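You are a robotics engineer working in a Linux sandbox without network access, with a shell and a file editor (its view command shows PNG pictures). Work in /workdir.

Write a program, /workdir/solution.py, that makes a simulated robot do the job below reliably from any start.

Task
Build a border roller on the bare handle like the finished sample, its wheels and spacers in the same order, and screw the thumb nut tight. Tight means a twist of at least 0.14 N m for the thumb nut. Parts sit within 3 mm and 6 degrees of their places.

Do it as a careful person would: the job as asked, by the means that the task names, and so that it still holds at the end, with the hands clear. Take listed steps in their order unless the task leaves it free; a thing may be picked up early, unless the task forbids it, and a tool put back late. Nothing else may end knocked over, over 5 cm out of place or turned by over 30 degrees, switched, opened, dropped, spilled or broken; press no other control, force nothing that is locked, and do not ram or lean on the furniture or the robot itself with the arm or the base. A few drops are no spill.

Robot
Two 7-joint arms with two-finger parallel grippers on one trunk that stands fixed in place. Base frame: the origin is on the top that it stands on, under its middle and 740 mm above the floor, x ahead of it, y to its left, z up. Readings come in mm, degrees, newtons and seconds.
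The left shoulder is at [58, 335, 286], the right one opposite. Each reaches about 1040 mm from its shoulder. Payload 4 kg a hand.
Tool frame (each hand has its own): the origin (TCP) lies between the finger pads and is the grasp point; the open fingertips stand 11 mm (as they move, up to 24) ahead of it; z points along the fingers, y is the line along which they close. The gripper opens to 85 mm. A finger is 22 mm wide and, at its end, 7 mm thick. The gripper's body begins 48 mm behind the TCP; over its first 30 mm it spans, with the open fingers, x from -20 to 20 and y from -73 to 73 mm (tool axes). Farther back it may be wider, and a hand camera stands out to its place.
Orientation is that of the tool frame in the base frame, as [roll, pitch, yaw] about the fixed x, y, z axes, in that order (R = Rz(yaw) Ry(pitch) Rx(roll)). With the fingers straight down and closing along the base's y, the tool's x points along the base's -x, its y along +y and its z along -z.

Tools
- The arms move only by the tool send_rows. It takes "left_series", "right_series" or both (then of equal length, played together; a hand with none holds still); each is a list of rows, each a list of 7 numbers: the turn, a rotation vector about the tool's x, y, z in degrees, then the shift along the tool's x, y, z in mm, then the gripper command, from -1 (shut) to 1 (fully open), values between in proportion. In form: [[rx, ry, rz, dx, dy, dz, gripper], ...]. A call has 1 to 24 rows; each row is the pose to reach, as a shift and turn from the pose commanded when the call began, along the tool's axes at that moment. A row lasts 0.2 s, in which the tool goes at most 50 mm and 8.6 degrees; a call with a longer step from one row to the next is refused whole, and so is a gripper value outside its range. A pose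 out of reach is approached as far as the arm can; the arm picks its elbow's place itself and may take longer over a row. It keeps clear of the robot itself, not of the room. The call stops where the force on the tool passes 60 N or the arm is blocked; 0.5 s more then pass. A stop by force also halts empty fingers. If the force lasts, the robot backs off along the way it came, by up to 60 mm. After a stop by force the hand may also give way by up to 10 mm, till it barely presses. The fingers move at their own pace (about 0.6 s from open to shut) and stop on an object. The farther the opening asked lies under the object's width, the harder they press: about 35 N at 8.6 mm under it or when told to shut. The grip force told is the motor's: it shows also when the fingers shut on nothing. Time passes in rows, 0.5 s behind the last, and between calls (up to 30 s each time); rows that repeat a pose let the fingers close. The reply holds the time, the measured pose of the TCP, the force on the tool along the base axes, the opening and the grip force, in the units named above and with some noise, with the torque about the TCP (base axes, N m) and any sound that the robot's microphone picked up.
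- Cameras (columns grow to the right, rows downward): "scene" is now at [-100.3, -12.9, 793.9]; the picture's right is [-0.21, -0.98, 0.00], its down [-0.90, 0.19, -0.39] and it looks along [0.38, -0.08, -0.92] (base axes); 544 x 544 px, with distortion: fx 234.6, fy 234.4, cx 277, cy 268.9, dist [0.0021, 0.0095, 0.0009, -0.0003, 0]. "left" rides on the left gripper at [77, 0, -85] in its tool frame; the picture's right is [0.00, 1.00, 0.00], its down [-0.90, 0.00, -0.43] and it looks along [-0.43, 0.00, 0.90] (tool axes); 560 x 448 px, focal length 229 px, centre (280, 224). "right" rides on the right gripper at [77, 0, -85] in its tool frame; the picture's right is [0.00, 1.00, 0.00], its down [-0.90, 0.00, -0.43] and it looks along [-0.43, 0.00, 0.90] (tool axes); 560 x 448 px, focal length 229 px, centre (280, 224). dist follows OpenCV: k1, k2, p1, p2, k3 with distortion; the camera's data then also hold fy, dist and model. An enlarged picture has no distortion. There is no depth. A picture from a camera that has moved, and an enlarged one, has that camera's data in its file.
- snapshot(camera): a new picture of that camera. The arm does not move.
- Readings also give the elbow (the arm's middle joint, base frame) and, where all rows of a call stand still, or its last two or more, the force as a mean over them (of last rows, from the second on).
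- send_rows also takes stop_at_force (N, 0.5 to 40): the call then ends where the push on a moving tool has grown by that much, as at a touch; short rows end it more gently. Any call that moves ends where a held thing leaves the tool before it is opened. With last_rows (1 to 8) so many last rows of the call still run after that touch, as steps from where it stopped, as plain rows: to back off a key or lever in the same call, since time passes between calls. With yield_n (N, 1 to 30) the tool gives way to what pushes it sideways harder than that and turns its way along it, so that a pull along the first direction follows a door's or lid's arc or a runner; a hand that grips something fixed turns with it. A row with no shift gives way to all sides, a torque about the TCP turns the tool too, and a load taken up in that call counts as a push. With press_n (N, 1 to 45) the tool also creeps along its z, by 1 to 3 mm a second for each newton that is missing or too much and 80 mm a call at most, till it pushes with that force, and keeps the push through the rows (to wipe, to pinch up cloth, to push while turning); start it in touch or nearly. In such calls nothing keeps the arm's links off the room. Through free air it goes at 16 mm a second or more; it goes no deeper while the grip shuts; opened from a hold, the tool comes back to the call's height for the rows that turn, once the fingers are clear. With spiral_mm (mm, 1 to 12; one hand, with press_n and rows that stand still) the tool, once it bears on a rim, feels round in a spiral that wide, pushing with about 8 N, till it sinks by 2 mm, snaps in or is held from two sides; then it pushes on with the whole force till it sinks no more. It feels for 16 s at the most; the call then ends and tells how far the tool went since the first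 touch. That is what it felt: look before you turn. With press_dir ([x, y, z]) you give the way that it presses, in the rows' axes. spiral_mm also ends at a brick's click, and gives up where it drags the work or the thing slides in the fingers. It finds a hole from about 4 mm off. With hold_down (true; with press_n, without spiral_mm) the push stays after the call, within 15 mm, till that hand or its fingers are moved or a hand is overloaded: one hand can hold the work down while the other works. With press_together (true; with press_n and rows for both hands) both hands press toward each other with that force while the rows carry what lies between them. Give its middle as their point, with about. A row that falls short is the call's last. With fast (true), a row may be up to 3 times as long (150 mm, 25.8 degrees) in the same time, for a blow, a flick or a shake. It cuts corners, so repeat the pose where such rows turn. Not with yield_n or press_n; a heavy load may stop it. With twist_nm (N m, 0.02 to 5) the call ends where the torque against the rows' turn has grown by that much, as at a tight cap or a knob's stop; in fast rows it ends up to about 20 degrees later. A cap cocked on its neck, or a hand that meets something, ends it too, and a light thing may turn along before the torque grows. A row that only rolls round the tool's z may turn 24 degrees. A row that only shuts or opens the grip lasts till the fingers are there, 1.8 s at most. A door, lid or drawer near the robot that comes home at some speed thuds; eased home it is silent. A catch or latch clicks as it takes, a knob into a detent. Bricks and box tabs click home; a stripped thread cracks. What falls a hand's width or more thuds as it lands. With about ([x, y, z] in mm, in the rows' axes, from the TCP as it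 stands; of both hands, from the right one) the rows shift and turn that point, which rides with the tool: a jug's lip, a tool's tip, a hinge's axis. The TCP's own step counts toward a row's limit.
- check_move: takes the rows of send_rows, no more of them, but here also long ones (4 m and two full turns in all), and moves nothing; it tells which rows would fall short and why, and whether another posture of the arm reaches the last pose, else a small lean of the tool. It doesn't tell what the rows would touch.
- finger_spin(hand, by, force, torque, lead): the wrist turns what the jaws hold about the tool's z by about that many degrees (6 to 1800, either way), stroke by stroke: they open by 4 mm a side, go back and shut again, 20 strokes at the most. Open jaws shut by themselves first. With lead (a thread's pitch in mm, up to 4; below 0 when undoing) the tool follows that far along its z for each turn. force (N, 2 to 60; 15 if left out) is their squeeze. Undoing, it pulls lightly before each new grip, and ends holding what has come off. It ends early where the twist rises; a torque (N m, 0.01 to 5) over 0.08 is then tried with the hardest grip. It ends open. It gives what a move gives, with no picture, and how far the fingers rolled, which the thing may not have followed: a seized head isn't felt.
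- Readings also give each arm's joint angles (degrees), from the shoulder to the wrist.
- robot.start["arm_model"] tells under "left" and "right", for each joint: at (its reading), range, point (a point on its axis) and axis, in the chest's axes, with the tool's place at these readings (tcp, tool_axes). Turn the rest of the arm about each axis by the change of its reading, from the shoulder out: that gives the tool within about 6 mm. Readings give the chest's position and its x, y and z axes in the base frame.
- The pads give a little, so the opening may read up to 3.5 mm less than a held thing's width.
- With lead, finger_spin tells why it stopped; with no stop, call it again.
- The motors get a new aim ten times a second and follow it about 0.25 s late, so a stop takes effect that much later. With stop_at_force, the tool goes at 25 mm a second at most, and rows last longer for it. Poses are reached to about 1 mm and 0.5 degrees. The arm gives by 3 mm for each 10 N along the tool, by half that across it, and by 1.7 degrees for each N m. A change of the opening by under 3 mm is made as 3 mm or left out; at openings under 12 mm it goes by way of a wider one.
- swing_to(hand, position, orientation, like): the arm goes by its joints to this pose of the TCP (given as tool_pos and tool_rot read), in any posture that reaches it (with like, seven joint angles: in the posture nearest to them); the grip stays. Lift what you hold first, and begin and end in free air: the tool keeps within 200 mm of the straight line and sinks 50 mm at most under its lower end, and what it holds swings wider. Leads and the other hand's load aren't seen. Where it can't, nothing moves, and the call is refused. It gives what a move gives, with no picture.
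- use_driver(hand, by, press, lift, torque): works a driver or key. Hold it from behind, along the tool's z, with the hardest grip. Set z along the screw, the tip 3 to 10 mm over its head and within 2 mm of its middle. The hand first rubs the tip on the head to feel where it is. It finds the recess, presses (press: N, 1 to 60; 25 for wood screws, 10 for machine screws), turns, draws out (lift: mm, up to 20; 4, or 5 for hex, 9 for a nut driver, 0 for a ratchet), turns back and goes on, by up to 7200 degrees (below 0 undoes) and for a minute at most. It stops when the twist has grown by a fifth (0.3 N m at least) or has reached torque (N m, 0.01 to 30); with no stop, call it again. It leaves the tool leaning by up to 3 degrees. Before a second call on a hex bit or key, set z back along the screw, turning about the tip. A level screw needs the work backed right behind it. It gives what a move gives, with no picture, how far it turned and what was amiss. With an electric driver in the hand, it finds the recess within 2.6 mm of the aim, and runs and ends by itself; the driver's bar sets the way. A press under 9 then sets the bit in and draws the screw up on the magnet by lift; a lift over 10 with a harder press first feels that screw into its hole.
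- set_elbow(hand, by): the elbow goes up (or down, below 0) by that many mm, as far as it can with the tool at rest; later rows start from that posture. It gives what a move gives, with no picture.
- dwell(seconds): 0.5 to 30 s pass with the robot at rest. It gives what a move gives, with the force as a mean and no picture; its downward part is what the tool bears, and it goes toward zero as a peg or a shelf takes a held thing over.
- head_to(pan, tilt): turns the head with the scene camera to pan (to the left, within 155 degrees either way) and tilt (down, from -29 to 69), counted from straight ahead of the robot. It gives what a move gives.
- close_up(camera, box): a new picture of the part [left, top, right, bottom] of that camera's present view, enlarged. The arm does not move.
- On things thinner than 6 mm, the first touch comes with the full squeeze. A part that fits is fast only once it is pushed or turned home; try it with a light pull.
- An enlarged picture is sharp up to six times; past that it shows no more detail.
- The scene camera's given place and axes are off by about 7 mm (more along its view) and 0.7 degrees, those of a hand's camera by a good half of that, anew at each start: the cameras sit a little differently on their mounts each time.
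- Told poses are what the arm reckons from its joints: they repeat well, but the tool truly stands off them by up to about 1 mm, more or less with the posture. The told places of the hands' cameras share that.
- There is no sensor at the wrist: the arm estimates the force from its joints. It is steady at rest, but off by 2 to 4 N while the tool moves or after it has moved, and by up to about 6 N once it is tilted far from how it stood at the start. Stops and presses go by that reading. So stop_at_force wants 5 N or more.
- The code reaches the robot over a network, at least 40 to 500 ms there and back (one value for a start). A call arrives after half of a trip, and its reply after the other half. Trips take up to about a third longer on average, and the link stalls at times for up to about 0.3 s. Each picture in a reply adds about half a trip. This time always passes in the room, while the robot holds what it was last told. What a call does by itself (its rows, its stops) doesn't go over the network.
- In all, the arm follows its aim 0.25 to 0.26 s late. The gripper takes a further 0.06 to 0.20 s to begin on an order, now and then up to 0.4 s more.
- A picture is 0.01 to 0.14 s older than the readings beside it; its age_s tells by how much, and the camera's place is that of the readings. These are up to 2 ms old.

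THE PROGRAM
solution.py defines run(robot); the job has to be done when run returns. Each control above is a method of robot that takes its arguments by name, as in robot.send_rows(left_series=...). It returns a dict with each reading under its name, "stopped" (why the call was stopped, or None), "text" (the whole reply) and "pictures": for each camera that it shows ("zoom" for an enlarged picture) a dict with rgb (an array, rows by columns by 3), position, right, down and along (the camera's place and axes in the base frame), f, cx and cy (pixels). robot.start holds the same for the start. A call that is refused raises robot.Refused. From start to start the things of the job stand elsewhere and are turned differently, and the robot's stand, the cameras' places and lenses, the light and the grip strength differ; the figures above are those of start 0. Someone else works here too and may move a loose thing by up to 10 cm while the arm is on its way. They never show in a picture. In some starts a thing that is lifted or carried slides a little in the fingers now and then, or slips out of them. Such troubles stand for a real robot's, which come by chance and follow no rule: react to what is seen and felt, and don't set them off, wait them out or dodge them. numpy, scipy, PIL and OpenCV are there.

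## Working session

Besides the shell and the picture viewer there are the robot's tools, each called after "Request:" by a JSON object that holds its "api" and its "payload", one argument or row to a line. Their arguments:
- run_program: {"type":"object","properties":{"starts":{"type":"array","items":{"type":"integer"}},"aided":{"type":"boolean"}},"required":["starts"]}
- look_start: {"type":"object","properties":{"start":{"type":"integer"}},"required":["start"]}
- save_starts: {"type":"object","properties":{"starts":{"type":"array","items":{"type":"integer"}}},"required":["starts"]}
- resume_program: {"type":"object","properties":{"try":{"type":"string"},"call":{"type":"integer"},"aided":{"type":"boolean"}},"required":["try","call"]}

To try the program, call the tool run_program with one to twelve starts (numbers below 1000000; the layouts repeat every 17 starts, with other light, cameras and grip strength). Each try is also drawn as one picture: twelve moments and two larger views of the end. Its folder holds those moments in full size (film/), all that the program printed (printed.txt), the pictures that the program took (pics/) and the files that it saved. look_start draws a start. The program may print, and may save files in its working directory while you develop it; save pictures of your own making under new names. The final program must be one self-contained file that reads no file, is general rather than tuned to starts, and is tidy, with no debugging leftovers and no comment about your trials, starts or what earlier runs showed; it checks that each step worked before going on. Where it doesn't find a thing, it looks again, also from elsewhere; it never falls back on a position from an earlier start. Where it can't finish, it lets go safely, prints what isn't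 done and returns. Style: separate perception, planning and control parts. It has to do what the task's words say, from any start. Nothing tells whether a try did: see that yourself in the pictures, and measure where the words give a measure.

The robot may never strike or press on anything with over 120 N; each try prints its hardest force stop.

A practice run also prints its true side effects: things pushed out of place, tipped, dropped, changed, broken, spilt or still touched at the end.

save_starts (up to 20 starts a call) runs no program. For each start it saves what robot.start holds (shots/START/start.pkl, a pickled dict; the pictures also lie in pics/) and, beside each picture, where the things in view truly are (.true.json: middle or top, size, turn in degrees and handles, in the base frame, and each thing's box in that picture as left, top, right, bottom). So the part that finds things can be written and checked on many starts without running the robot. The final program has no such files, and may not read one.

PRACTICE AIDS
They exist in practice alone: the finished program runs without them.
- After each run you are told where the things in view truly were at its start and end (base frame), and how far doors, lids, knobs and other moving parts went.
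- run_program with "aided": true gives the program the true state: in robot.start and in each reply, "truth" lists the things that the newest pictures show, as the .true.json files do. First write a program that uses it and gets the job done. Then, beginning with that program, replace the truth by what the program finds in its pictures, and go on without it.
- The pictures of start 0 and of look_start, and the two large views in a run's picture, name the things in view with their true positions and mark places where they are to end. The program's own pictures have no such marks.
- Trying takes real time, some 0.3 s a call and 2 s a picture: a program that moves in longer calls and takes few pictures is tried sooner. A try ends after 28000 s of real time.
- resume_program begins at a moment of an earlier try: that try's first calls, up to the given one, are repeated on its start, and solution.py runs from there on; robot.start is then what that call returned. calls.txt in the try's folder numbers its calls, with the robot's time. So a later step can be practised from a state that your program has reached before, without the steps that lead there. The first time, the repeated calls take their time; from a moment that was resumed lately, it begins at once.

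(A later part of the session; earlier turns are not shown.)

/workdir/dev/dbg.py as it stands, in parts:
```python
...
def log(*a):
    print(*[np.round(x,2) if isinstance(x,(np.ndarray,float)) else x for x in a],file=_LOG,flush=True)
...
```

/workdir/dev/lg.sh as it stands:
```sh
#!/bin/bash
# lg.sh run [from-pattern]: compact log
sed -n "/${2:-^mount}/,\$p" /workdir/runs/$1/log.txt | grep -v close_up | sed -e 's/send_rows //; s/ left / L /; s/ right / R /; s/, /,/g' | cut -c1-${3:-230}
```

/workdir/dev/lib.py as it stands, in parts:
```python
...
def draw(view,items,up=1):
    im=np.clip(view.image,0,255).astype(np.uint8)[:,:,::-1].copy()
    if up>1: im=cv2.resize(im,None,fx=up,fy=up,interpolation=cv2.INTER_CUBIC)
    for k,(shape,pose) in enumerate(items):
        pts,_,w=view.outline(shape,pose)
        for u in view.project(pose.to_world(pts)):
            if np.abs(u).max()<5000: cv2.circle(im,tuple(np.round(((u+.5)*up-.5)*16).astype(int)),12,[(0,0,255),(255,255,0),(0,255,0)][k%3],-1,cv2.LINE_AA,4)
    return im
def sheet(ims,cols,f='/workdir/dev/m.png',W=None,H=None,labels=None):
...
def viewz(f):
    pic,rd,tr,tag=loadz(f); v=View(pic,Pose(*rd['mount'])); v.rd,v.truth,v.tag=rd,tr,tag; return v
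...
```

Request:
{"api": "run_program", "payload": {
  "starts": [0,1,2,3,5,7,8,9,10,13,14,15],
  "aided": true
}}

```text
start 0: the program ran to its end; ended at 763 s after 301 calls; force stops 0; side effects: none; picture: runs/021_start0/film.png
truly, at the start (base frame, mm): roller handle middle [342.0, 28.0, 54.0], turned 132.0 degrees; roller core middle [139.0, 41.0, 32.0], turned 42.0 degrees; pink pattern wheel middle [545.0, 87.0, 15.0], turned 25.0 degrees; black spacer middle [97.0, -10.0, 5.0], turned -102.0 degrees; green pattern wheel middle [169.0, -161.0, 15.0], turned 41.0 degrees; black spacer middle [525.0, 177.0, 13.0], turned -109.0 degrees; yellow pattern wheel middle [192.0, -39.0, 15.0], turned 131.0 degrees; end collar middle [141.0, -227.0, 13.0], turned 80.0 degrees; thumb nut middle [428.0, 99.0, 15.0], turned -18.0 degrees; sample roller middle [452.0, 230.0, 56.0], turned 46.0 degrees; green t-shirt middle [381.0, 386.0, 23.0], its own corners (two of the hem, then the upper outer ends) [[458.0, 337.0, 2.0], [450.0, 429.0, 15.0], [404.0, 488.0, 11.0], [334.0, 290.0, 1.0]], the middle of its top edge [328.0, 485.0, 14.0], 24% lying open; lantern post middle [578.0, 507.0, 65.0], turned 45.0 degrees; roller parts board middle [339.0, 30.0, 4.0], turned 46.0 degrees; lantern post middle [539.0, 546.0, 65.0], turned 45.0 degrees; lantern post middle [617.0, 547.0, 65.0], turned 45.0 degrees; lantern post middle [578.0, 586.0, 65.0], turned 45.0 degrees
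truly, at the end (base frame, mm): roller handle middle [322.0, -24.0, 54.0], turned -95.0 degrees; pink pattern wheel middle [328.0, 39.0, 27.0], turned 50.0 degrees; green pattern wheel middle [328.0, 39.0, 50.0], turned 50.0 degrees; black spacer middle [328.0, 39.0, 38.0], turned -130.0 degrees; yellow pattern wheel middle [327.0, 39.0, 73.0], turned 110.0 degrees; end collar middle [327.0, 40.0, 85.0], turned 167.0 degrees; thumb nut middle [328.0, 40.0, 98.0], turned -15.0 degrees; green t-shirt middle [381.0, 386.0, 23.0], its own corners (two of the hem, then the upper outer ends) [[458.0, 337.0, 2.0], [450.0, 429.0, 15.0], [404.0, 488.0, 11.0], [334.0, 290.0, 1.0]], the middle of its top edge [328.0, 485.0, 14.0], 24% lying open; lantern post middle [539.0, 546.0, 65.0], turned 45.0 degrees; lantern post middle [578.0, 507.0, 65.0], turned 45.0 degrees; sample roller middle [452.0, 230.0, 56.0], turned 46.0 degrees; purple lantern panel middle [523.0, 602.0, 57.0], turned 45.0 degrees; green lantern panel middle [499.0, 626.0, 57.0], turned 45.0 degrees; lantern post middle [578.0, 586.0, 65.0], turned 45.0 degrees; purple lantern panel middle [475.0, 650.0, 57.0], turned 45.0 degrees; lantern post middle [617.0, 547.0, 65.0], turned 45.0 degrees
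Trying again: the core slipped out of the fingers.
Trying again: the handle is not where it was.
Trying again: the end collar slipped out of the fingers.
Trying again: the left hand stopped in row 7 (left hand): the held thing left the tool; the commanded pose is now the measured one.
The roller is built like the sample, and its thumb nut is tight.

start 1: the program ran to its end; ended at 673 s after 259 calls; force stops 0; side effects: none; picture: runs/021_start1/film.png
truly, at the start (base frame, mm): roller handle middle [343.0, 108.0, 54.0], turned -136.0 degrees; roller core middle [174.0, 92.0, 13.0], turned -129.0 degrees; pink pattern wheel middle [621.0, 228.0, 15.0], turned -169.0 degrees; black spacer middle [140.0, 32.0, 5.0], turned 104.0 degrees; green pattern wheel middle [219.0, -195.0, 15.0], turned 129.0 degrees; black spacer middle [553.0, 105.0, 13.0], turned 166.0 degrees; yellow pattern wheel middle [398.0, -64.0, 14.0], turned -117.0 degrees; end collar middle [81.0, -100.0, 13.0], turned 118.0 degrees; thumb nut middle [479.0, 50.0, 15.0], turned 12.0 degrees; sample roller middle [486.0, 267.0, 56.0], turned 45.0 degrees; green t-shirt middle [416.0, 422.0, 23.0], its own corners (two of the hem, then the upper outer ends) [[493.0, 373.0, 2.0], [485.0, 464.0, 15.0], [439.0, 523.0, 11.0], [369.0, 325.0, 1.0]], the middle of its top edge [364.0, 521.0, 14.0], 24% lying open; roller parts board middle [371.0, 67.0, 4.0], turned 45.0 degrees
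truly, at the end (base frame, mm): roller handle middle [343.0, 109.0, 54.0], turned -136.0 degrees; roller core middle [389.0, 154.0, 48.0], turned -51.0 degrees; pink pattern wheel middle [389.0, 154.0, 27.0], turned -171.0 degrees; green pattern wheel middle [389.0, 154.0, 50.0], turned 129.0 degrees; black spacer middle [389.0, 154.0, 38.0], turned -171.0 degrees; yellow pattern wheel middle [389.0, 154.0, 73.0], turned -111.0 degrees; end collar middle [389.0, 153.0, 85.0], turned 118.0 degrees; thumb nut middle [389.0, 154.0, 98.0], turned 18.0 degrees; green t-shirt middle [416.0, 422.0, 23.0], its own corners (two of the hem, then the upper outer ends) [[493.0, 373.0, 2.0], [485.0, 464.0, 15.0], [439.0, 523.0, 11.0], [369.0, 325.0, 1.0]], the middle of its top edge [364.0, 521.0, 14.0], 24% lying open; sample roller middle [485.0, 267.0, 56.0], turned 45.0 degrees; lantern post middle [574.0, 581.0, 65.0], turned 45.0 degrees; lantern post middle [613.0, 542.0, 65.0], turned 45.0 degrees; purple lantern panel middle [558.0, 637.0, 57.0], turned 45.0 degrees; green lantern panel middle [534.0, 661.0, 57.0], turned 45.0 degrees; purple lantern panel middle [510.0, 685.0, 57.0], turned 45.0 degrees; lantern post middle [614.0, 621.0, 65.0], turned 45.0 degrees
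Trying again: the core is not where it was.
The roller is built like the sample, and its thumb nut is tight.

start 2: the program ran to its end; ended at 550 s after 232 calls; force stops 0; side effects: none; picture: runs/021_start2/film.png
truly, at the start (base frame, mm): roller handle middle [342.0, 123.0, 54.0], turned 45.0 degrees; roller core middle [264.0, 2.0, 40.0], turned -10.0 degrees; pink pattern wheel middle [502.0, 113.0, 15.0], turned 45.0 degrees; black spacer middle [292.0, -111.0, 13.0], turned -5.0 degrees; green pattern wheel middle [130.0, -131.0, 15.0], turned -29.0 degrees; black spacer middle [634.0, 221.0, 13.0], turned -139.0 degrees; yellow pattern wheel middle [388.0, -40.0, 15.0], turned 129.0 degrees; end collar middle [176.0, -199.0, 13.0], turned -53.0 degrees; thumb nut middle [465.0, 64.0, 15.0], turned 155.0 degrees; sample roller middle [486.0, 267.0, 56.0], turned 45.0 degrees; green t-shirt middle [416.0, 422.0, 23.0], its own corners (two of the hem, then the upper outer ends) [[493.0, 373.0, 2.0], [485.0, 464.0, 15.0], [439.0, 523.0, 11.0], [369.0, 325.0, 1.0]], the middle of its top edge [364.0, 521.0, 14.0], 24% lying open; lantern post middle [613.0, 542.0, 65.0], turned 45.0 degrees; roller parts board middle [371.0, 67.0, 4.0], turned 45.0 degrees; lantern post middle [574.0, 581.0, 65.0], turned 45.0 degrees; lantern post middle [653.0, 582.0, 65.0], turned 45.0 degrees; lantern post middle [614.0, 621.0, 65.0], turned 45.0 degrees
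truly, at the end (base frame, mm): roller handle middle [340.0, 100.0, 54.0], turned -165.0 degrees; roller core middle [402.0, 117.0, 48.0], turned -11.0 degrees; pink pattern wheel middle [402.0, 116.0, 27.0], turned 49.0 degrees; green pattern wheel middle [402.0, 117.0, 50.0], turned -10.0 degrees; black spacer middle [402.0, 117.0, 38.0], turned -131.0 degrees; yellow pattern wheel middle [402.0, 116.0, 73.0], turned 109.0 degrees; end collar middle [402.0, 116.0, 85.0], turned -56.0 degrees; thumb nut middle [402.0, 116.0, 98.0], turned 159.0 degrees; green t-shirt middle [416.0, 422.0, 23.0], its own corners (two of the hem, then the upper outer ends) [[493.0, 373.0, 2.0], [485.0, 464.0, 15.0], [439.0, 523.0, 11.0], [369.0, 325.0, 1.0]], the middle of its top edge [364.0, 521.0, 14.0], 24% lying open; sample roller middle [486.0, 267.0, 56.0], turned 45.0 degrees; lantern post middle [574.0, 581.0, 65.0], turned 45.0 degrees; lantern post middle [613.0, 542.0, 65.0], turned 45.0 degrees; purple lantern panel middle [558.0, 637.0, 57.0], turned 45.0 degrees; green lantern panel middle [534.0, 661.0, 57.0], turned 45.0 degrees; purple lantern panel middle [510.0, 685.0, 57.0], turned 45.0 degrees; lantern post middle [614.0, 621.0, 65.0], turned 45.0 degrees
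The roller is built like the sample, and its thumb nut is tight.

start 3: the program ran to its end; ended at 606 s after 243 calls; force stops 0; side effects: none; picture: runs/021_start3/film.png
truly, at the start (base frame, mm): roller handle middle [283.0, 87.0, 54.0], turned 39.0 degrees; roller core middle [131.0, 29.0, 32.0], turned -115.0 degrees; pink pattern wheel middle [532.0, 106.0, 15.0], turned 137.0 degrees; black spacer middle [33.0, -186.0, 5.0], turned 41.0 degrees; green pattern wheel middle [170.0, -112.0, 15.0], turned 173.0 degrees; black spacer middle [546.0, 225.0, 13.0], turned 179.0 degrees; yellow pattern wheel middle [364.0, -83.0, 15.0], turned 31.0 degrees; end collar middle [109.0, -223.0, 9.0], turned -64.0 degrees; thumb nut middle [462.0, -7.0, 9.0], turned -98.0 degrees; sample roller middle [450.0, 231.0, 56.0], turned 45.0 degrees; green t-shirt middle [381.0, 386.0, 23.0], its own corners (two of the hem, then the upper outer ends) [[458.0, 337.0, 2.0], [450.0, 429.0, 15.0], [404.0, 488.0, 11.0], [334.0, 290.0, 1.0]], the middle of its top edge [328.0, 485.0, 14.0], 24% lying open; lantern post middle [578.0, 507.0, 65.0], turned 45.0 degrees; roller parts board middle [336.0, 32.0, 4.0], turned 45.0 degrees; lantern post middle [539.0, 546.0, 65.0], turned 45.0 degrees; lantern post middle [617.0, 547.0, 65.0], turned 45.0 degrees; lantern post middle [578.0, 586.0, 65.0], turned 45.0 degrees
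truly, at the end (base frame, mm): roller handle middle [286.0, 26.0, 54.0], turned -165.0 degrees; pink pattern wheel middle [349.0, 42.0, 27.0], turned 129.0 degrees; green pattern wheel middle [349.0, 42.0, 50.0], turned -172.0 degrees; black spacer middle [348.0, 42.0, 61.0], turned -171.0 degrees; yellow pattern wheel middle [348.0, 42.0, 73.0], turned 8.0 degrees; end collar middle [348.0, 43.0, 85.0], turned -62.0 degrees; thumb nut middle [348.0, 42.0, 98.0], turned -104.0 degrees; green t-shirt middle [381.0, 386.0, 23.0], its own corners (two of the hem, then the upper outer ends) [[458.0, 337.0, 2.0], [450.0, 429.0, 15.0], [404.0, 488.0, 11.0], [334.0, 290.0, 1.0]], the middle of its top edge [328.0, 485.0, 14.0], 24% lying open; lantern post middle [539.0, 546.0, 65.0], turned 45.0 degrees; lantern post middle [578.0, 507.0, 65.0], turned 45.0 degrees; sample roller middle [450.0, 231.0, 56.0], turned 45.0 degrees; purple lantern panel middle [523.0, 602.0, 57.0], turned 45.0 degrees; green lantern panel middle [499.0, 626.0, 57.0], turned 45.0 degrees; lantern post middle [578.0, 586.0, 65.0], turned 45.0 degrees; purple lantern panel middle [475.0, 650.0, 57.0], turned 45.0 degrees; lantern post middle [617.0, 547.0, 65.0], turned 45.0 degrees
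Trying again: the handle is not where it was.
The roller is built like the sample, and its thumb nut is tight.

start 5: the program ran to its end; ended at 591 s after 250 calls; force stops 0; side effects: none; picture: runs/021_start5/film.png
truly, at the start (base frame, mm): roller handle middle [260.0, 84.0, 54.0], turned -15.0 degrees; roller core middle [210.0, -61.0, 40.0], turned -1.0 degrees; pink pattern wheel middle [491.0, 177.0, 15.0], turned 130.0 degrees; black spacer middle [165.0, -112.0, 13.0], turned -108.0 degrees; green pattern wheel middle [153.0, -218.0, 15.0], turned -76.0 degrees; black spacer middle [590.0, 215.0, 13.0], turned -126.0 degrees; yellow pattern wheel middle [280.0, -98.0, 15.0], turned 133.0 degrees; end collar middle [97.0, -1.0, 5.0], turned 12.0 degrees; thumb nut middle [358.0, -117.0, 7.0], turned 42.0 degrees; sample roller middle [450.0, 231.0, 56.0], turned 45.0 degrees; green t-shirt middle [381.0, 386.0, 23.0], its own corners (two of the hem, then the upper outer ends) [[458.0, 337.0, 2.0], [450.0, 429.0, 15.0], [404.0, 488.0, 11.0], [334.0, 290.0, 1.0]], the middle of its top edge [328.0, 485.0, 14.0], 24% lying open; lantern post middle [578.0, 507.0, 65.0], turned 45.0 degrees; roller parts board middle [336.0, 32.0, 4.0], turned 45.0 degrees; lantern post middle [539.0, 546.0, 65.0], turned 45.0 degrees; lantern post middle [617.0, 547.0, 65.0], turned 45.0 degrees; lantern post middle [578.0, 586.0, 65.0], turned 45.0 degrees
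truly, at the end (base frame, mm): roller handle middle [297.0, 37.0, 54.0], turned -166.0 degrees; pink pattern wheel middle [359.0, 52.0, 27.0], turned 105.0 degrees; green pattern wheel middle [359.0, 53.0, 50.0], turned -73.0 degrees; black spacer middle [359.0, 53.0, 38.0], turned -132.0 degrees; yellow pattern wheel middle [359.0, 52.0, 73.0], turned 107.0 degrees; end collar middle [359.0, 52.0, 85.0], turned 10.0 degrees; thumb nut middle [359.0, 52.0, 98.0], turned 58.0 degrees; green t-shirt middle [381.0, 386.0, 23.0], its own corners (two of the hem, then the upper outer ends) [[458.0, 337.0, 2.0], [450.0, 429.0, 15.0], [404.0, 488.0, 11.0], [334.0, 290.0, 1.0]], the middle of its top edge [328.0, 485.0, 14.0], 24% lying open; lantern post middle [539.0, 546.0, 65.0], turned 45.0 degrees; lantern post middle [578.0, 507.0, 65.0], turned 45.0 degrees; sample roller middle [450.0, 231.0, 56.0], turned 45.0 degrees; purple lantern panel middle [523.0, 602.0, 57.0], turned 45.0 degrees; green lantern panel middle [499.0, 626.0, 57.0], turned 45.0 degrees; lantern post middle [578.0, 586.0, 65.0], turned 45.0 degrees; purple lantern panel middle [475.0, 650.0, 57.0], turned 45.0 degrees; lantern post middle [617.0, 547.0, 65.0], turned 45.0 degrees
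Trying again: the wheel is not where it was.
The roller is built like the sample, and its thumb nut is tight.

start 7: the program ran to its end; ended at 725 s after 280 calls; force stops 0; side effects: none; picture: runs/021_start7/film.png
truly, at the start (base frame, mm): roller handle middle [303.0, 58.0, 54.0], turned 139.0 degrees; roller core middle [423.0, -4.0, 40.0], turned 171.0 degrees; pink pattern wheel middle [502.0, 113.0, 15.0], turned 45.0 degrees; black spacer middle [145.0, -6.0, 11.0], turned -132.0 degrees; green pattern wheel middle [189.0, -226.0, 14.0], turned -179.0 degrees; black spacer middle [603.0, 148.0, 12.0], turned 180.0 degrees; yellow pattern wheel middle [237.0, 12.0, 15.0], turned -2.0 degrees; end collar middle [201.0, -92.0, 13.0], turned -76.0 degrees; thumb nut middle [407.0, 81.0, 15.0], turned 150.0 degrees; sample roller middle [486.0, 267.0, 56.0], turned 45.0 degrees; roller parts board middle [371.0, 67.0, 4.0], turned 45.0 degrees; green t-shirt middle [416.0, 422.0, 23.0], its own corners (two of the hem, then the upper outer ends) [[493.0, 373.0, 2.0], [485.0, 464.0, 15.0], [439.0, 523.0, 11.0], [369.0, 325.0, 1.0]], the middle of its top edge [364.0, 521.0, 14.0], 24% lying open
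truly, at the end (base frame, mm): roller handle middle [321.0, -21.0, 54.0], turned -95.0 degrees; roller core middle [326.0, 43.0, 48.0], turned 169.0 degrees; pink pattern wheel middle [326.0, 43.0, 27.0], turned 49.0 degrees; green pattern wheel middle [326.0, 43.0, 50.0], turned 169.0 degrees; black spacer middle [326.0, 43.0, 38.0], turned 169.0 degrees; yellow pattern wheel middle [326.0, 43.0, 73.0], turned -12.0 degrees; end collar middle [326.0, 43.0, 85.0], turned -77.0 degrees; thumb nut middle [327.0, 43.0, 98.0], turned 153.0 degrees; green t-shirt middle [416.0, 422.0, 23.0], its own corners (two of the hem, then the upper outer ends) [[493.0, 373.0, 2.0], [485.0, 464.0, 15.0], [439.0, 523.0, 11.0], [369.0, 325.0, 1.0]], the middle of its top edge [364.0, 521.0, 14.0], 24% lying open; sample roller middle [485.0, 266.0, 56.0], turned 45.0 degrees; lantern post middle [574.0, 581.0, 65.0], turned 45.0 degrees; lantern post middle [613.0, 542.0, 65.0], turned 45.0 degrees; purple lantern panel middle [558.0, 637.0, 57.0], turned 45.0 degrees; green lantern panel middle [534.0, 661.0, 57.0], turned 45.0 degrees; purple lantern panel middle [510.0, 685.0, 57.0], turned 45.0 degrees; lantern post middle [614.0, 621.0, 65.0], turned 45.0 degrees
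Trying again: the wheel is not where it was.
Trying again: the spacer cannot be made out between the fingers.
The roller is built like the sample, and its thumb nut is tight.

start 8: the program ran to its end; ended at 569 s after 231 calls; force stops 0; side effects: none; picture: runs/021_start8/film.png
truly, at the start (base frame, mm): roller handle middle [217.0, 79.0, 53.0], turned 155.0 degrees; roller core middle [407.0, -7.0, 40.0], turned 87.0 degrees; pink pattern wheel middle [509.0, 120.0, 15.0], turned -70.0 degrees; black spacer middle [212.0, -43.0, 13.0], turned 22.0 degrees; green pattern wheel middle [122.0, -9.0, 12.0], turned -126.0 degrees; black spacer middle [609.0, 215.0, 13.0], turned 131.0 degrees; yellow pattern wheel middle [287.0, -125.0, 15.0], turned -35.0 degrees; end collar middle [131.0, -125.0, 13.0], turned -88.0 degrees; thumb nut middle [635.0, 164.0, 15.0], turned 115.0 degrees; sample roller middle [489.0, 253.0, 56.0], turned 43.0 degrees; roller parts board middle [367.0, 58.0, 4.0], turned 43.0 degrees; green t-shirt middle [416.0, 422.0, 23.0], its own corners (two of the hem, then the upper outer ends) [[493.0, 373.0, 2.0], [485.0, 464.0, 15.0], [439.0, 523.0, 11.0], [369.0, 325.0, 1.0]], the middle of its top edge [364.0, 521.0, 14.0], 24% lying open; lantern post middle [613.0, 542.0, 65.0], turned 45.0 degrees; lantern post middle [574.0, 581.0, 65.0], turned 45.0 degrees; lantern post middle [653.0, 582.0, 65.0], turned 45.0 degrees; lantern post middle [614.0, 621.0, 65.0], turned 45.0 degrees
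truly, at the end (base frame, mm): roller handle middle [286.0, 73.0, 54.0], turned -155.0 degrees; roller core middle [345.0, 100.0, 48.0], turned 87.0 degrees; pink pattern wheel middle [345.0, 100.0, 27.0], turned -91.0 degrees; green pattern wheel middle [345.0, 100.0, 50.0], turned -93.0 degrees; black spacer middle [344.0, 100.0, 38.0], turned 147.0 degrees; yellow pattern wheel middle [345.0, 100.0, 73.0], turned -30.0 degrees; end collar middle [345.0, 100.0, 85.0], turned -87.0 degrees; thumb nut middle [344.0, 100.0, 98.0], turned 125.0 degrees; green t-shirt middle [416.0, 422.0, 23.0], its own corners (two of the hem, then the upper outer ends) [[493.0, 373.0, 2.0], [485.0, 464.0, 15.0], [439.0, 523.0, 11.0], [369.0, 325.0, 1.0]], the middle of its top edge [364.0, 521.0, 14.0], 24% lying open; sample roller middle [489.0, 253.0, 56.0], turned 43.0 degrees; lantern post middle [574.0, 581.0, 65.0], turned 45.0 degrees; lantern post middle [613.0, 542.0, 65.0], turned 45.0 degrees; purple lantern panel middle [558.0, 637.0, 57.0], turned 45.0 degrees; green lantern panel middle [534.0, 661.0, 57.0], turned 45.0 degrees; purple lantern panel middle [510.0, 685.0, 57.0], turned 45.0 degrees; lantern post middle [614.0, 621.0, 65.0], turned 45.0 degrees
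The roller is built like the sample, and its thumb nut is tight.

start 9: the program ran to its end; ended at 621 s after 263 calls; force stops 0; side effects: none; picture: runs/021_start9/film.png
truly, at the start (base frame, mm): roller handle middle [213.0, 138.0, 51.0], turned -44.0 degrees; roller core middle [242.0, -3.0, 40.0], turned -140.0 degrees; pink pattern wheel middle [638.0, 200.0, 15.0], turned -155.0 degrees; black spacer middle [187.0, -172.0, 13.0], turned 172.0 degrees; green pattern wheel middle [67.0, -149.0, 7.0], turned -55.0 degrees; black spacer middle [478.0, 140.0, 13.0], turned 108.0 degrees; yellow pattern wheel middle [341.0, -18.0, 15.0], turned -15.0 degrees; end collar middle [267.0, -84.0, 13.0], turned 55.0 degrees; thumb nut middle [509.0, 46.0, 11.0], turned -73.0 degrees; sample roller middle [486.0, 267.0, 56.0], turned 45.0 degrees; green t-shirt middle [416.0, 422.0, 23.0], its own corners (two of the hem, then the upper outer ends) [[493.0, 373.0, 2.0], [485.0, 464.0, 15.0], [439.0, 523.0, 11.0], [369.0, 325.0, 1.0]], the middle of its top edge [364.0, 521.0, 14.0], 24% lying open; roller parts board middle [371.0, 67.0, 4.0], turned 45.0 degrees; lantern post middle [613.0, 542.0, 65.0], turned 45.0 degrees; lantern post middle [574.0, 581.0, 65.0], turned 45.0 degrees; lantern post middle [653.0, 582.0, 65.0], turned 45.0 degrees; lantern post middle [614.0, 621.0, 65.0], turned 45.0 degrees
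truly, at the end (base frame, mm): roller handle middle [328.0, 94.0, 54.0], turned -166.0 degrees; roller core middle [390.0, 108.0, 48.0], turned -133.0 degrees; pink pattern wheel middle [390.0, 108.0, 27.0], turned -133.0 degrees; green pattern wheel middle [390.0, 108.0, 50.0], turned -73.0 degrees; black spacer middle [390.0, 108.0, 61.0], turned 108.0 degrees; yellow pattern wheel middle [390.0, 108.0, 73.0], turned -13.0 degrees; end collar middle [390.0, 109.0, 85.0], turned 45.0 degrees; thumb nut middle [390.0, 109.0, 98.0], turned -60.0 degrees; green t-shirt middle [416.0, 422.0, 23.0], its own corners (two of the hem, then the upper outer ends) [[493.0, 373.0, 2.0], [485.0, 464.0, 15.0], [439.0, 523.0, 11.0], [369.0, 325.0, 1.0]], the middle of its top edge [364.0, 521.0, 14.0], 24% lying open; sample roller middle [486.0, 267.0, 56.0], turned 45.0 degrees; lantern post middle [574.0, 581.0, 65.0], turned 45.0 degrees; lantern post middle [613.0, 542.0, 65.0], turned 45.0 degrees; purple lantern panel middle [558.0, 637.0, 57.0], turned 45.0 degrees; green lantern panel middle [534.0, 661.0, 57.0], turned 45.0 degrees; purple lantern panel middle [510.0, 685.0, 57.0], turned 45.0 degrees; lantern post middle [614.0, 621.0, 65.0], turned 45.0 degrees
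The roller is built like the sample, and its thumb nut is tight.

start 10: the program ran to its end; ended at 932 s after 357 calls; force stops 0; side effects: none; picture: runs/021_start10/film.png
truly, at the start (base frame, mm): roller handle middle [222.0, 106.0, 52.0], turned -24.0 degrees; roller core middle [117.0, 21.0, 32.0], turned -88.0 degrees; pink pattern wheel middle [467.0, 78.0, 15.0], turned 45.0 degrees; black spacer middle [145.0, -74.0, 13.0], turned 45.0 degrees; green pattern wheel middle [177.0, -146.0, 15.0], turned -62.0 degrees; black spacer middle [548.0, 129.0, 13.0], turned -117.0 degrees; yellow pattern wheel middle [363.0, -49.0, 15.0], turned 85.0 degrees; end collar middle [95.0, -207.0, 10.0], turned -110.0 degrees; thumb nut middle [375.0, 39.0, 15.0], turned 162.0 degrees; sample roller middle [450.0, 231.0, 56.0], turned 45.0 degrees; roller parts board middle [336.0, 32.0, 4.0], turned 45.0 degrees; green t-shirt middle [381.0, 386.0, 23.0], its own corners (two of the hem, then the upper outer ends) [[458.0, 337.0, 2.0], [450.0, 428.0, 15.0], [404.0, 487.0, 11.0], [334.0, 290.0, 1.0]], the middle of its top edge [329.0, 485.0, 14.0], 24% lying open
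truly, at the end (base frame, mm): roller handle middle [282.0, 58.0, 54.0], turned -136.0 degrees; pink pattern wheel middle [328.0, 102.0, 27.0], turned -13.0 degrees; green pattern wheel middle [328.0, 103.0, 50.0], turned -72.0 degrees; black spacer middle [328.0, 102.0, 38.0], turned -133.0 degrees; yellow pattern wheel middle [328.0, 103.0, 73.0], turned 108.0 degrees; end collar middle [328.0, 103.0, 85.0], turned -162.0 degrees; thumb nut middle [328.0, 103.0, 98.0], turned 148.0 degrees; green t-shirt middle [381.0, 386.0, 23.0], its own corners (two of the hem, then the upper outer ends) [[458.0, 337.0, 2.0], [450.0, 428.0, 15.0], [404.0, 487.0, 11.0], [334.0, 290.0, 1.0]], the middle of its top edge [329.0, 485.0, 14.0], 24% lying open; lantern post middle [539.0, 546.0, 65.0], turned 45.0 degrees; lantern post middle [578.0, 507.0, 65.0], turned 45.0 degrees; sample roller middle [450.0, 231.0, 56.0], turned 45.0 degrees; purple lantern panel middle [523.0, 602.0, 57.0], turned 45.0 degrees; green lantern panel middle [499.0, 626.0, 57.0], turned 45.0 degrees; lantern post middle [578.0, 585.0, 65.0], turned 45.0 degrees; purple lantern panel middle [475.0, 650.0, 57.0], turned 45.0 degrees; lantern post middle [617.0, 547.0, 65.0], turned 45.0 degrees
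Trying again: the core cannot be made out between the fingers.
Trying again: the left hand has no room to work.
Trying again: the left hand has no room to work.
Trying again: the left hand has no room to work.
Trying again: the right hand has no room to work.
The roller is built like the sample, and its thumb nut is tight.

start 13: the program ran to its end; ended at 675 s after 290 calls; force stops 0; side effects: none; picture: runs/021_start13/film.png
truly, at the start (base frame, mm): roller handle middle [342.0, 123.0, 54.0], turned 45.0 degrees; roller core middle [157.0, 67.0, 13.0], turned 62.0 degrees; pink pattern wheel middle [552.0, 119.0, 15.0], turned -3.0 degrees; black spacer middle [187.0, -69.0, 13.0], turned 159.0 degrees; green pattern wheel middle [181.0, -222.0, 13.0], turned -73.0 degrees; black spacer middle [585.0, 255.0, 13.0], turned 148.0 degrees; yellow pattern wheel middle [308.0, -20.0, 15.0], turned -100.0 degrees; end collar middle [139.0, -141.0, 13.0], turned -94.0 degrees; thumb nut middle [465.0, 35.0, 15.0], turned -43.0 degrees; sample roller middle [486.0, 267.0, 56.0], turned 45.0 degrees; green t-shirt middle [416.0, 422.0, 23.0], its own corners (two of the hem, then the upper outer ends) [[493.0, 373.0, 2.0], [485.0, 464.0, 15.0], [439.0, 523.0, 11.0], [369.0, 325.0, 1.0]], the middle of its top edge [364.0, 521.0, 14.0], 24% lying open; roller parts board middle [371.0, 67.0, 4.0], turned 45.0 degrees; lantern post middle [613.0, 542.0, 65.0], turned 45.0 degrees; lantern post middle [574.0, 581.0, 65.0], turned 45.0 degrees
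truly, at the end (base frame, mm): roller handle middle [319.0, 80.0, 54.0], turned -166.0 degrees; pink pattern wheel middle [381.0, 96.0, 27.0], turned -32.0 degrees; green pattern wheel middle [380.0, 95.0, 50.0], turned -92.0 degrees; black spacer middle [380.0, 95.0, 38.0], turned 148.0 degrees; yellow pattern wheel middle [381.0, 95.0, 73.0], turned -92.0 degrees; end collar middle [381.0, 96.0, 85.0], turned -94.0 degrees; thumb nut middle [381.0, 96.0, 98.0], turned -36.0 degrees; green t-shirt middle [416.0, 422.0, 23.0], its own corners (two of the hem, then the upper outer ends) [[493.0, 373.0, 2.0], [485.0, 464.0, 15.0], [439.0, 523.0, 11.0], [369.0, 325.0, 1.0]], the middle of its top edge [364.0, 521.0, 14.0], 24% lying open; sample roller middle [486.0, 267.0, 56.0], turned 45.0 degrees; lantern post middle [574.0, 581.0, 65.0], turned 45.0 degrees; lantern post middle [613.0, 542.0, 65.0], turned 45.0 degrees; purple lantern panel middle [558.0, 637.0, 57.0], turned 45.0 degrees; green lantern panel middle [534.0, 661.0, 57.0], turned 45.0 degrees; purple lantern panel middle [510.0, 685.0, 57.0], turned 45.0 degrees; lantern post middle [614.0, 621.0, 65.0], turned 45.0 degrees; lantern post middle [653.0, 582.0, 65.0], turned 45.0 degrees
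Trying again: the core is not where it was.
Trying again: the spacer is not where it was.
The roller is built like the sample, and its thumb nut is tight.

start 14: the program ran to its end; ended at 650 s after 250 calls; force stops 0; side effects: none; picture: runs/021_start14/film.png
truly, at the start (base frame, mm): roller handle middle [231.0, 115.0, 52.0], turned 126.0 degrees; roller core middle [177.0, 52.0, 36.0], turned -10.0 degrees; pink pattern wheel middle [502.0, 113.0, 15.0], turned 45.0 degrees; black spacer middle [275.0, -81.0, 13.0], turned 112.0 degrees; green pattern wheel middle [148.0, -215.0, 7.0], turned -140.0 degrees; black spacer middle [594.0, 194.0, 13.0], turned 105.0 degrees; yellow pattern wheel middle [344.0, 0.0, 15.0], turned -125.0 degrees; end collar middle [109.0, 5.0, 5.0], turned -166.0 degrees; thumb nut middle [484.0, 34.0, 15.0], turned -11.0 degrees; sample roller middle [486.0, 267.0, 56.0], turned 45.0 degrees; green t-shirt middle [416.0, 422.0, 23.0], its own corners (two of the hem, then the upper outer ends) [[493.0, 373.0, 2.0], [485.0, 464.0, 15.0], [439.0, 523.0, 11.0], [369.0, 325.0, 1.0]], the middle of its top edge [364.0, 521.0, 14.0], 24% lying open; roller parts board middle [371.0, 67.0, 4.0], turned 45.0 degrees; lantern post middle [613.0, 542.0, 65.0], turned 45.0 degrees; lantern post middle [574.0, 581.0, 65.0], turned 45.0 degrees; lantern post middle [653.0, 582.0, 65.0], turned 45.0 degrees; lantern post middle [614.0, 621.0, 65.0], turned 45.0 degrees
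truly, at the end (base frame, mm): roller handle middle [331.0, 90.0, 54.0], turned -166.0 degrees; pink pattern wheel middle [394.0, 106.0, 27.0], turned 49.0 degrees; green pattern wheel middle [394.0, 105.0, 50.0], turned -132.0 degrees; black spacer middle [394.0, 106.0, 38.0], turned 109.0 degrees; yellow pattern wheel middle [394.0, 106.0, 73.0], turned -132.0 degrees; end collar middle [394.0, 106.0, 85.0], turned -170.0 degrees; thumb nut middle [394.0, 106.0, 98.0], turned -7.0 degrees; green t-shirt middle [416.0, 422.0, 23.0], its own corners (two of the hem, then the upper outer ends) [[493.0, 373.0, 2.0], [485.0, 464.0, 15.0], [439.0, 523.0, 11.0], [369.0, 325.0, 1.0]], the middle of its top edge [364.0, 521.0, 14.0], 24% lying open; sample roller middle [486.0, 267.0, 56.0], turned 45.0 degrees; lantern post middle [574.0, 581.0, 65.0], turned 45.0 degrees; lantern post middle [613.0, 542.0, 65.0], turned 45.0 degrees; purple lantern panel middle [558.0, 637.0, 57.0], turned 45.0 degrees; green lantern panel middle [534.0, 661.0, 57.0], turned 45.0 degrees; purple lantern panel middle [510.0, 685.0, 57.0], turned 45.0 degrees; lantern post middle [614.0, 621.0, 65.0], turned 45.0 degrees; lantern post middle [653.0, 582.0, 65.0], turned 45.0 degrees
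Trying again: the end collar is not where it was.
The roller is built like the sample, and its thumb nut is tight.

start 15: the program ran to its end; ended at 609 s after 234 calls; force stops 0; side effects: none; picture: runs/021_start15/film.png
truly, at the start (base frame, mm): roller handle middle [354.0, 27.0, 54.0], turned 114.0 degrees; roller core middle [233.0, 17.0, 40.0], turned 45.0 degrees; pink pattern wheel middle [502.0, 117.0, 15.0], turned 45.0 degrees; black spacer middle [158.0, -10.0, 13.0], turned -20.0 degrees; green pattern wheel middle [98.0, -122.0, 15.0], turned -61.0 degrees; black spacer middle [584.0, 218.0, 13.0], turned -140.0 degrees; yellow pattern wheel middle [297.0, -67.0, 15.0], turned 45.0 degrees; end collar middle [167.0, -190.0, 13.0], turned -55.0 degrees; thumb nut middle [438.0, 96.0, 15.0], turned -169.0 degrees; sample roller middle [485.0, 270.0, 56.0], turned 45.0 degrees; roller parts board middle [371.0, 71.0, 4.0], turned 45.0 degrees; green t-shirt middle [416.0, 422.0, 23.0], its own corners (two of the hem, then the upper outer ends) [[493.0, 373.0, 2.0], [485.0, 464.0, 15.0], [439.0, 523.0, 11.0], [369.0, 325.0, 1.0]], the middle of its top edge [364.0, 521.0, 14.0], 24% lying open; lantern post middle [613.0, 542.0, 65.0], turned 45.0 degrees; lantern post middle [574.0, 581.0, 65.0], turned 45.0 degrees; lantern post middle [653.0, 582.0, 65.0], turned 45.0 degrees
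truly, at the end (base frame, mm): roller handle middle [343.0, 72.0, 54.0], turned -76.0 degrees; pink pattern wheel middle [327.0, 135.0, 27.0], turned 69.0 degrees; green pattern wheel middle [327.0, 134.0, 50.0], turned -52.0 degrees; black spacer middle [327.0, 135.0, 38.0], turned -171.0 degrees; yellow pattern wheel middle [327.0, 134.0, 73.0], turned 69.0 degrees; end collar middle [327.0, 135.0, 85.0], turned -57.0 degrees; thumb nut middle [327.0, 134.0, 98.0], turned -176.0 degrees; green t-shirt middle [416.0, 422.0, 23.0], its own corners (two of the hem, then the upper outer ends) [[493.0, 373.0, 2.0], [485.0, 464.0, 15.0], [439.0, 523.0, 11.0], [369.0, 325.0, 1.0]], the middle of its top edge [364.0, 521.0, 14.0], 24% lying open; sample roller middle [485.0, 270.0, 56.0], turned 45.0 degrees; lantern post middle [574.0, 581.0, 65.0], turned 45.0 degrees; lantern post middle [613.0, 542.0, 65.0], turned 45.0 degrees; purple lantern panel middle [558.0, 637.0, 57.0], turned 45.0 degrees; purple lantern panel middle [510.0, 685.0, 57.0], turned 45.0 degrees; lantern post middle [614.0, 621.0, 65.0], turned 45.0 degrees; lantern post middle [653.0, 582.0, 65.0], turned 45.0 degrees; green lantern panel middle [486.0, 709.0, 57.0], turned 45.0 degrees
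The roller is built like the sample, and its thumb nut is tight.
```

```bash
cd /workdir; cat > dev/tr.sh <<'E'
#!/bin/bash
# tr.sh run [before] [after]: the log round each trouble
grep -v close_up /workdir/runs/$1/log.txt | sed -e 's/send_rows //; s/ left / L /; s/ right / R /; s/, /,/g; s/ T \[[^]]*\]//; s/ q \[[^]]*\]//; s/array//g' | grep -B${2:-4} -A${3:-0} TROUBLE | cut -c1-${4:-170}
E
chmod +x dev/tr.sh; for s in 0 3 7 10; do echo "=== $s"; dev/tr.sh 021_start$s 4; done
```

```text
=== 0
spindle [0.59] [327.4   38.74  92.9 ] 0.06 -0.3
held 0.83 [-0.51  0.16 62.97] [  0.34   0.07 -57.3 ] was [-0.35 -0.54 63.58] [  0.26   0.1  -57.3 ]
# 55 110.0 L  [327.1,38.6,166.0] [-180.0,-0.5,20.1] F [-0.9,1.1,0.4] w 16.0 34.9 
# 56 112.8 L {'stop_at_force': 7.0} [327.6,39.5,134.8] [-179.9,-0.5,20.1] F [0.0,1.1,1.0] w 0.0 25.3 stopped in row 11 (left hand): the held thing left the tool; the comm
TROUBLE the core slipped out of the fingers
--
   end collar 0.95 [ 140.4 -227.1   12.5] t0 y33 [186.5 188.  186. ] 
   core 0.68 [504.3 222.7  19.2] t93 y57 [79.5 86.  94. ]
# 68 150.6 L  [329.8,40.2,137.1] [180.0,-0.2,-134.3] F [-1.6,-0.7,-0.8] w 85.0 0.0 
spindle [0.29,0.33] [330.27  41.92  85.02] 0.05 21.7
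TROUBLE the handle is not where it was
--
option 0.3 [327.03  35.98 106.36] lean 10 yaw 264 open 52
# 202 378.5 L  [141.2,-228.8,191.3] [180.0,10.0,105.0] F [0.6,1.3,0.0] w 35.5 35.0 
# 203 382.4 swing_to L  [160.6,-203.8,182.7] [-179.9,10.1,137.5] F [-1.0,-0.8,0.6] w 0.0 27.7 heard: thud | stopped (left hand): the held thing left the tool; the command
# 204 384.7 L  [322.2,-11.9,139.9] [-179.9,10.2,84.1] F [-0.5,1.4,2.6] w 0.0 27.8 
TROUBLE the end collar slipped out of the fingers
--
# 226 432.8 L  [158.9,-202.4,31.9] [-179.9,0.1,-165.1] F [-1.3,1.0,0.2] w 35.9 34.9 
# 227 433.9 L  [158.5,-202.9,64.8] [-179.9,0.1,-165.1] F [0.1,1.0,1.4] w 35.9 34.6 
option 0.0 [327.05  38.15 105.04] lean 0 yaw 14 open 52
# 228 436.1 L  [254.3,-89.2,147.3] [-179.5,0.0,-165.2] F [-1.0,1.4,1.3] w 0.0 27.8 heard: thud | stopped in row 7 (left hand): the held thing left the tool; the commanded
TROUBLE the L hand stopped in row 7 (left hand): the held thing left the tool; the commanded pose is now the measured one
=== 3
spindle [0.41,0.41] [349.32  43.39  92.42] 0.45 9.3
seat end collar (0.88,([-0.18, 0.78, 1.29]),0.2)
# 191 314.5 L  [348.8,43.4,144.3] [-179.7,0.1,44.0] F [1.0,0.3,-0.9] w 85.3 0.1 
spindle [0.4,0.31,0.29,0.3,0.32] [349.32  43.59  92.44] 0.54 26.5
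TROUBLE the handle is not where it was
=== 7
again wheel (0.77,([502.1 ,111.99,  8.  ]),0.0,74.7)
option 0.0 [502.09 111.99  31.63] lean 0 yaw 255 open 71
# 68 141.0 L  [502.2,111.9,71.7] [-179.9,0.0,75.0] F [-0.3,-0.6,-2.3] w 71.1 0.1 
again wheel None
TROUBLE the wheel is not where it was
--
option 0.2 [331.7   39.3   60.57] lean 28 yaw 153 open 50
# 115 234.8 L  [288.9,61.2,141.0] [-180.0,27.9,-27.0] F [-1.6,0.1,-1.9] w 34.0 28.9 
spindle [0.44] [327.01  42.11  93.01] 0.42 17.3
held 0.27 [-6.03 -1.38 30.57] [-48.25  -1.17 -30.88] was [ 5.82 -0.09 22.79] [-26.98   0.04 -50.55]
TROUBLE the spacer cannot be made out between the fingers
=== 10
option 0.0 [296.68  95.86  80.32] lean 0 yaw 180 open 32
# 52 112.7 L  [248.7,97.3,180.0] [-179.8,0.0,0.2] F [0.5,0.4,0.3] w 16.0 45.2 
spindle [0.59] [297.06  96.37  92.87] 0.06 0.4
held 0.42 [ 0.36  1.17 60.61] [  9.77   0.55 -56.46] was [ 0.46  0.09 63.79] [ -0.12  -0.09 -57.3 ]
TROUBLE the core cannot be made out between the fingers
--
seat wheel (0.82,([-0.33,-0.08,-0.49]),0.2)
# 159 312.3 L  [295.9,95.8,145.0] [179.9,0.4,-76.8] F [0.3,-0.1,1.4] w 85.2 0.0 
spindle [0.55,0.55,0.18] [296.12  95.77  93.07] 0.44 -1.8
seat spacer None
TROUBLE the L hand has no room to work
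--
   end collar 0.79 [  94.9 -207.7   12.5] t0 y0 [134. 139. 142.]
# 172 351.6 L  [296.1,94.9,144.7] [180.0,0.0,-134.9] F [-0.2,-1.6,0.8] w 85.2 0.0 
spindle [0.67,0.67,0.25] [295.79  95.78  93.03] 0.23 -1.6
seat spacer None
TROUBLE the L hand has no room to work
--
again handle (0.68,([306.93, 21.11,  7.99]),0.0,-164.8)
# 198 416.6 L  [307.2,21.2,144.4] [179.9,-0.3,-165.2] F [-1.1,-0.6,-1.4] w 85.2 0.1 
spindle [0.6,0.6,0.22] [307.24  21.2   93.01] 0.5 -11.5
seat spacer None
TROUBLE the L hand has no room to work
--
# 298 611.2 L  [376.7,38.6,35.3] [179.9,0.1,86.9] F [-0.5,-1.7,0.3] w 28.8 44.9 
# 299 612.4 L  [376.3,38.1,67.3] [179.9,0.1,86.9] F [0.7,-0.9,-0.8] w 28.8 45.4 
option 0.2 [328.35 103.68 137.27] lean 0 yaw 251 open 45
# 300 614.9 L  [312.2,58.3,143.2] [179.9,0.1,70.6] F [0.5,-1.7,1.0] w 28.8 45.0 
TROUBLE the R hand has no room to work
```

```bash
cd /workdir && python3 - <<'E'
exec(open('/workdir/dev/lib.py').read())
L=[('021_start3',189),('021_start3',192),('021_start7',116),('021_start7',117),('021_start10',53),('021_start10',54),('021_start0',69),('021_start10',161)]
ims=[];lb=[]
for r,n in L:
    for k in (0,1,-1):
        f=f'runs/{r}/z{n+k:04d}.pkl'
        if os.path.exists(f): break
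    v=viewz(f); ims.append(draw(v,[])); lb.append(f[9:]+' '+v.tag)
sheet(ims,4,W=400,H=320,labels=lb)
E
dev/lg.sh 021_start10 | grep -v '^#' | sed -n '/TROUBLE the L hand/,/TROUBLE the L hand/p' | head -12; grep -h '^spindle' runs/021_*/log.txt | awk -F'[][]' '{n=split($2,a,","); m=0; for(i=1;i<=n;i++) if(a[i]+0>m) m=a[i]+0; print m}' | sort -n | head -30 | tr '\n' ' '; echo;  grep -h '^held' runs/021_*/log.txt | awk '{print $2}' | sort -n | head -12 | tr '\n' ' '
```

```text
TROUBLE the L hand has no room to work
stock 
   sample 0.82 [407.8 187.2  56.5] t0 y45 None 
   handle 0.72 [296.   95.4  54. ] t0 y-95 None 
   wheel 0.73 [365. -50.  15.] t0 y55 [239.  228.  115.5] 
   thumb nut 0.89 [376.9  38.4  15. ] t0 y13 [189.  156.5  56.5] 
   spacer 0.72 [146.  -74.2   4.5] t0 y76 [55. 58. 62.] 
   end collar 0.79 [  94.9 -207.7   12.5] t0 y0 [134. 139. 142.]
spindle [0.67,0.67,0.25] [295.79  95.78  93.03] 0.23 -1.6
seat spacer None
TROUBLE the L hand has no room to work
TROUBLE the L hand has no room to work
0.33 0.4 0.41 0.44 0.44 0.44 0.45 0.45 0.46 0.47 0.47 0.47 0.47 0.48 0.48 0.48 0.48 0.49 0.49 0.49 0.5 0.5 0.5 0.5 0.5 0.5 0.5 0.5 0.51 0.51 
0.27 0.42 0.56 0.66 0.67 0.67 0.68 0.68 0.69 0.7 0.7 0.71 
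```

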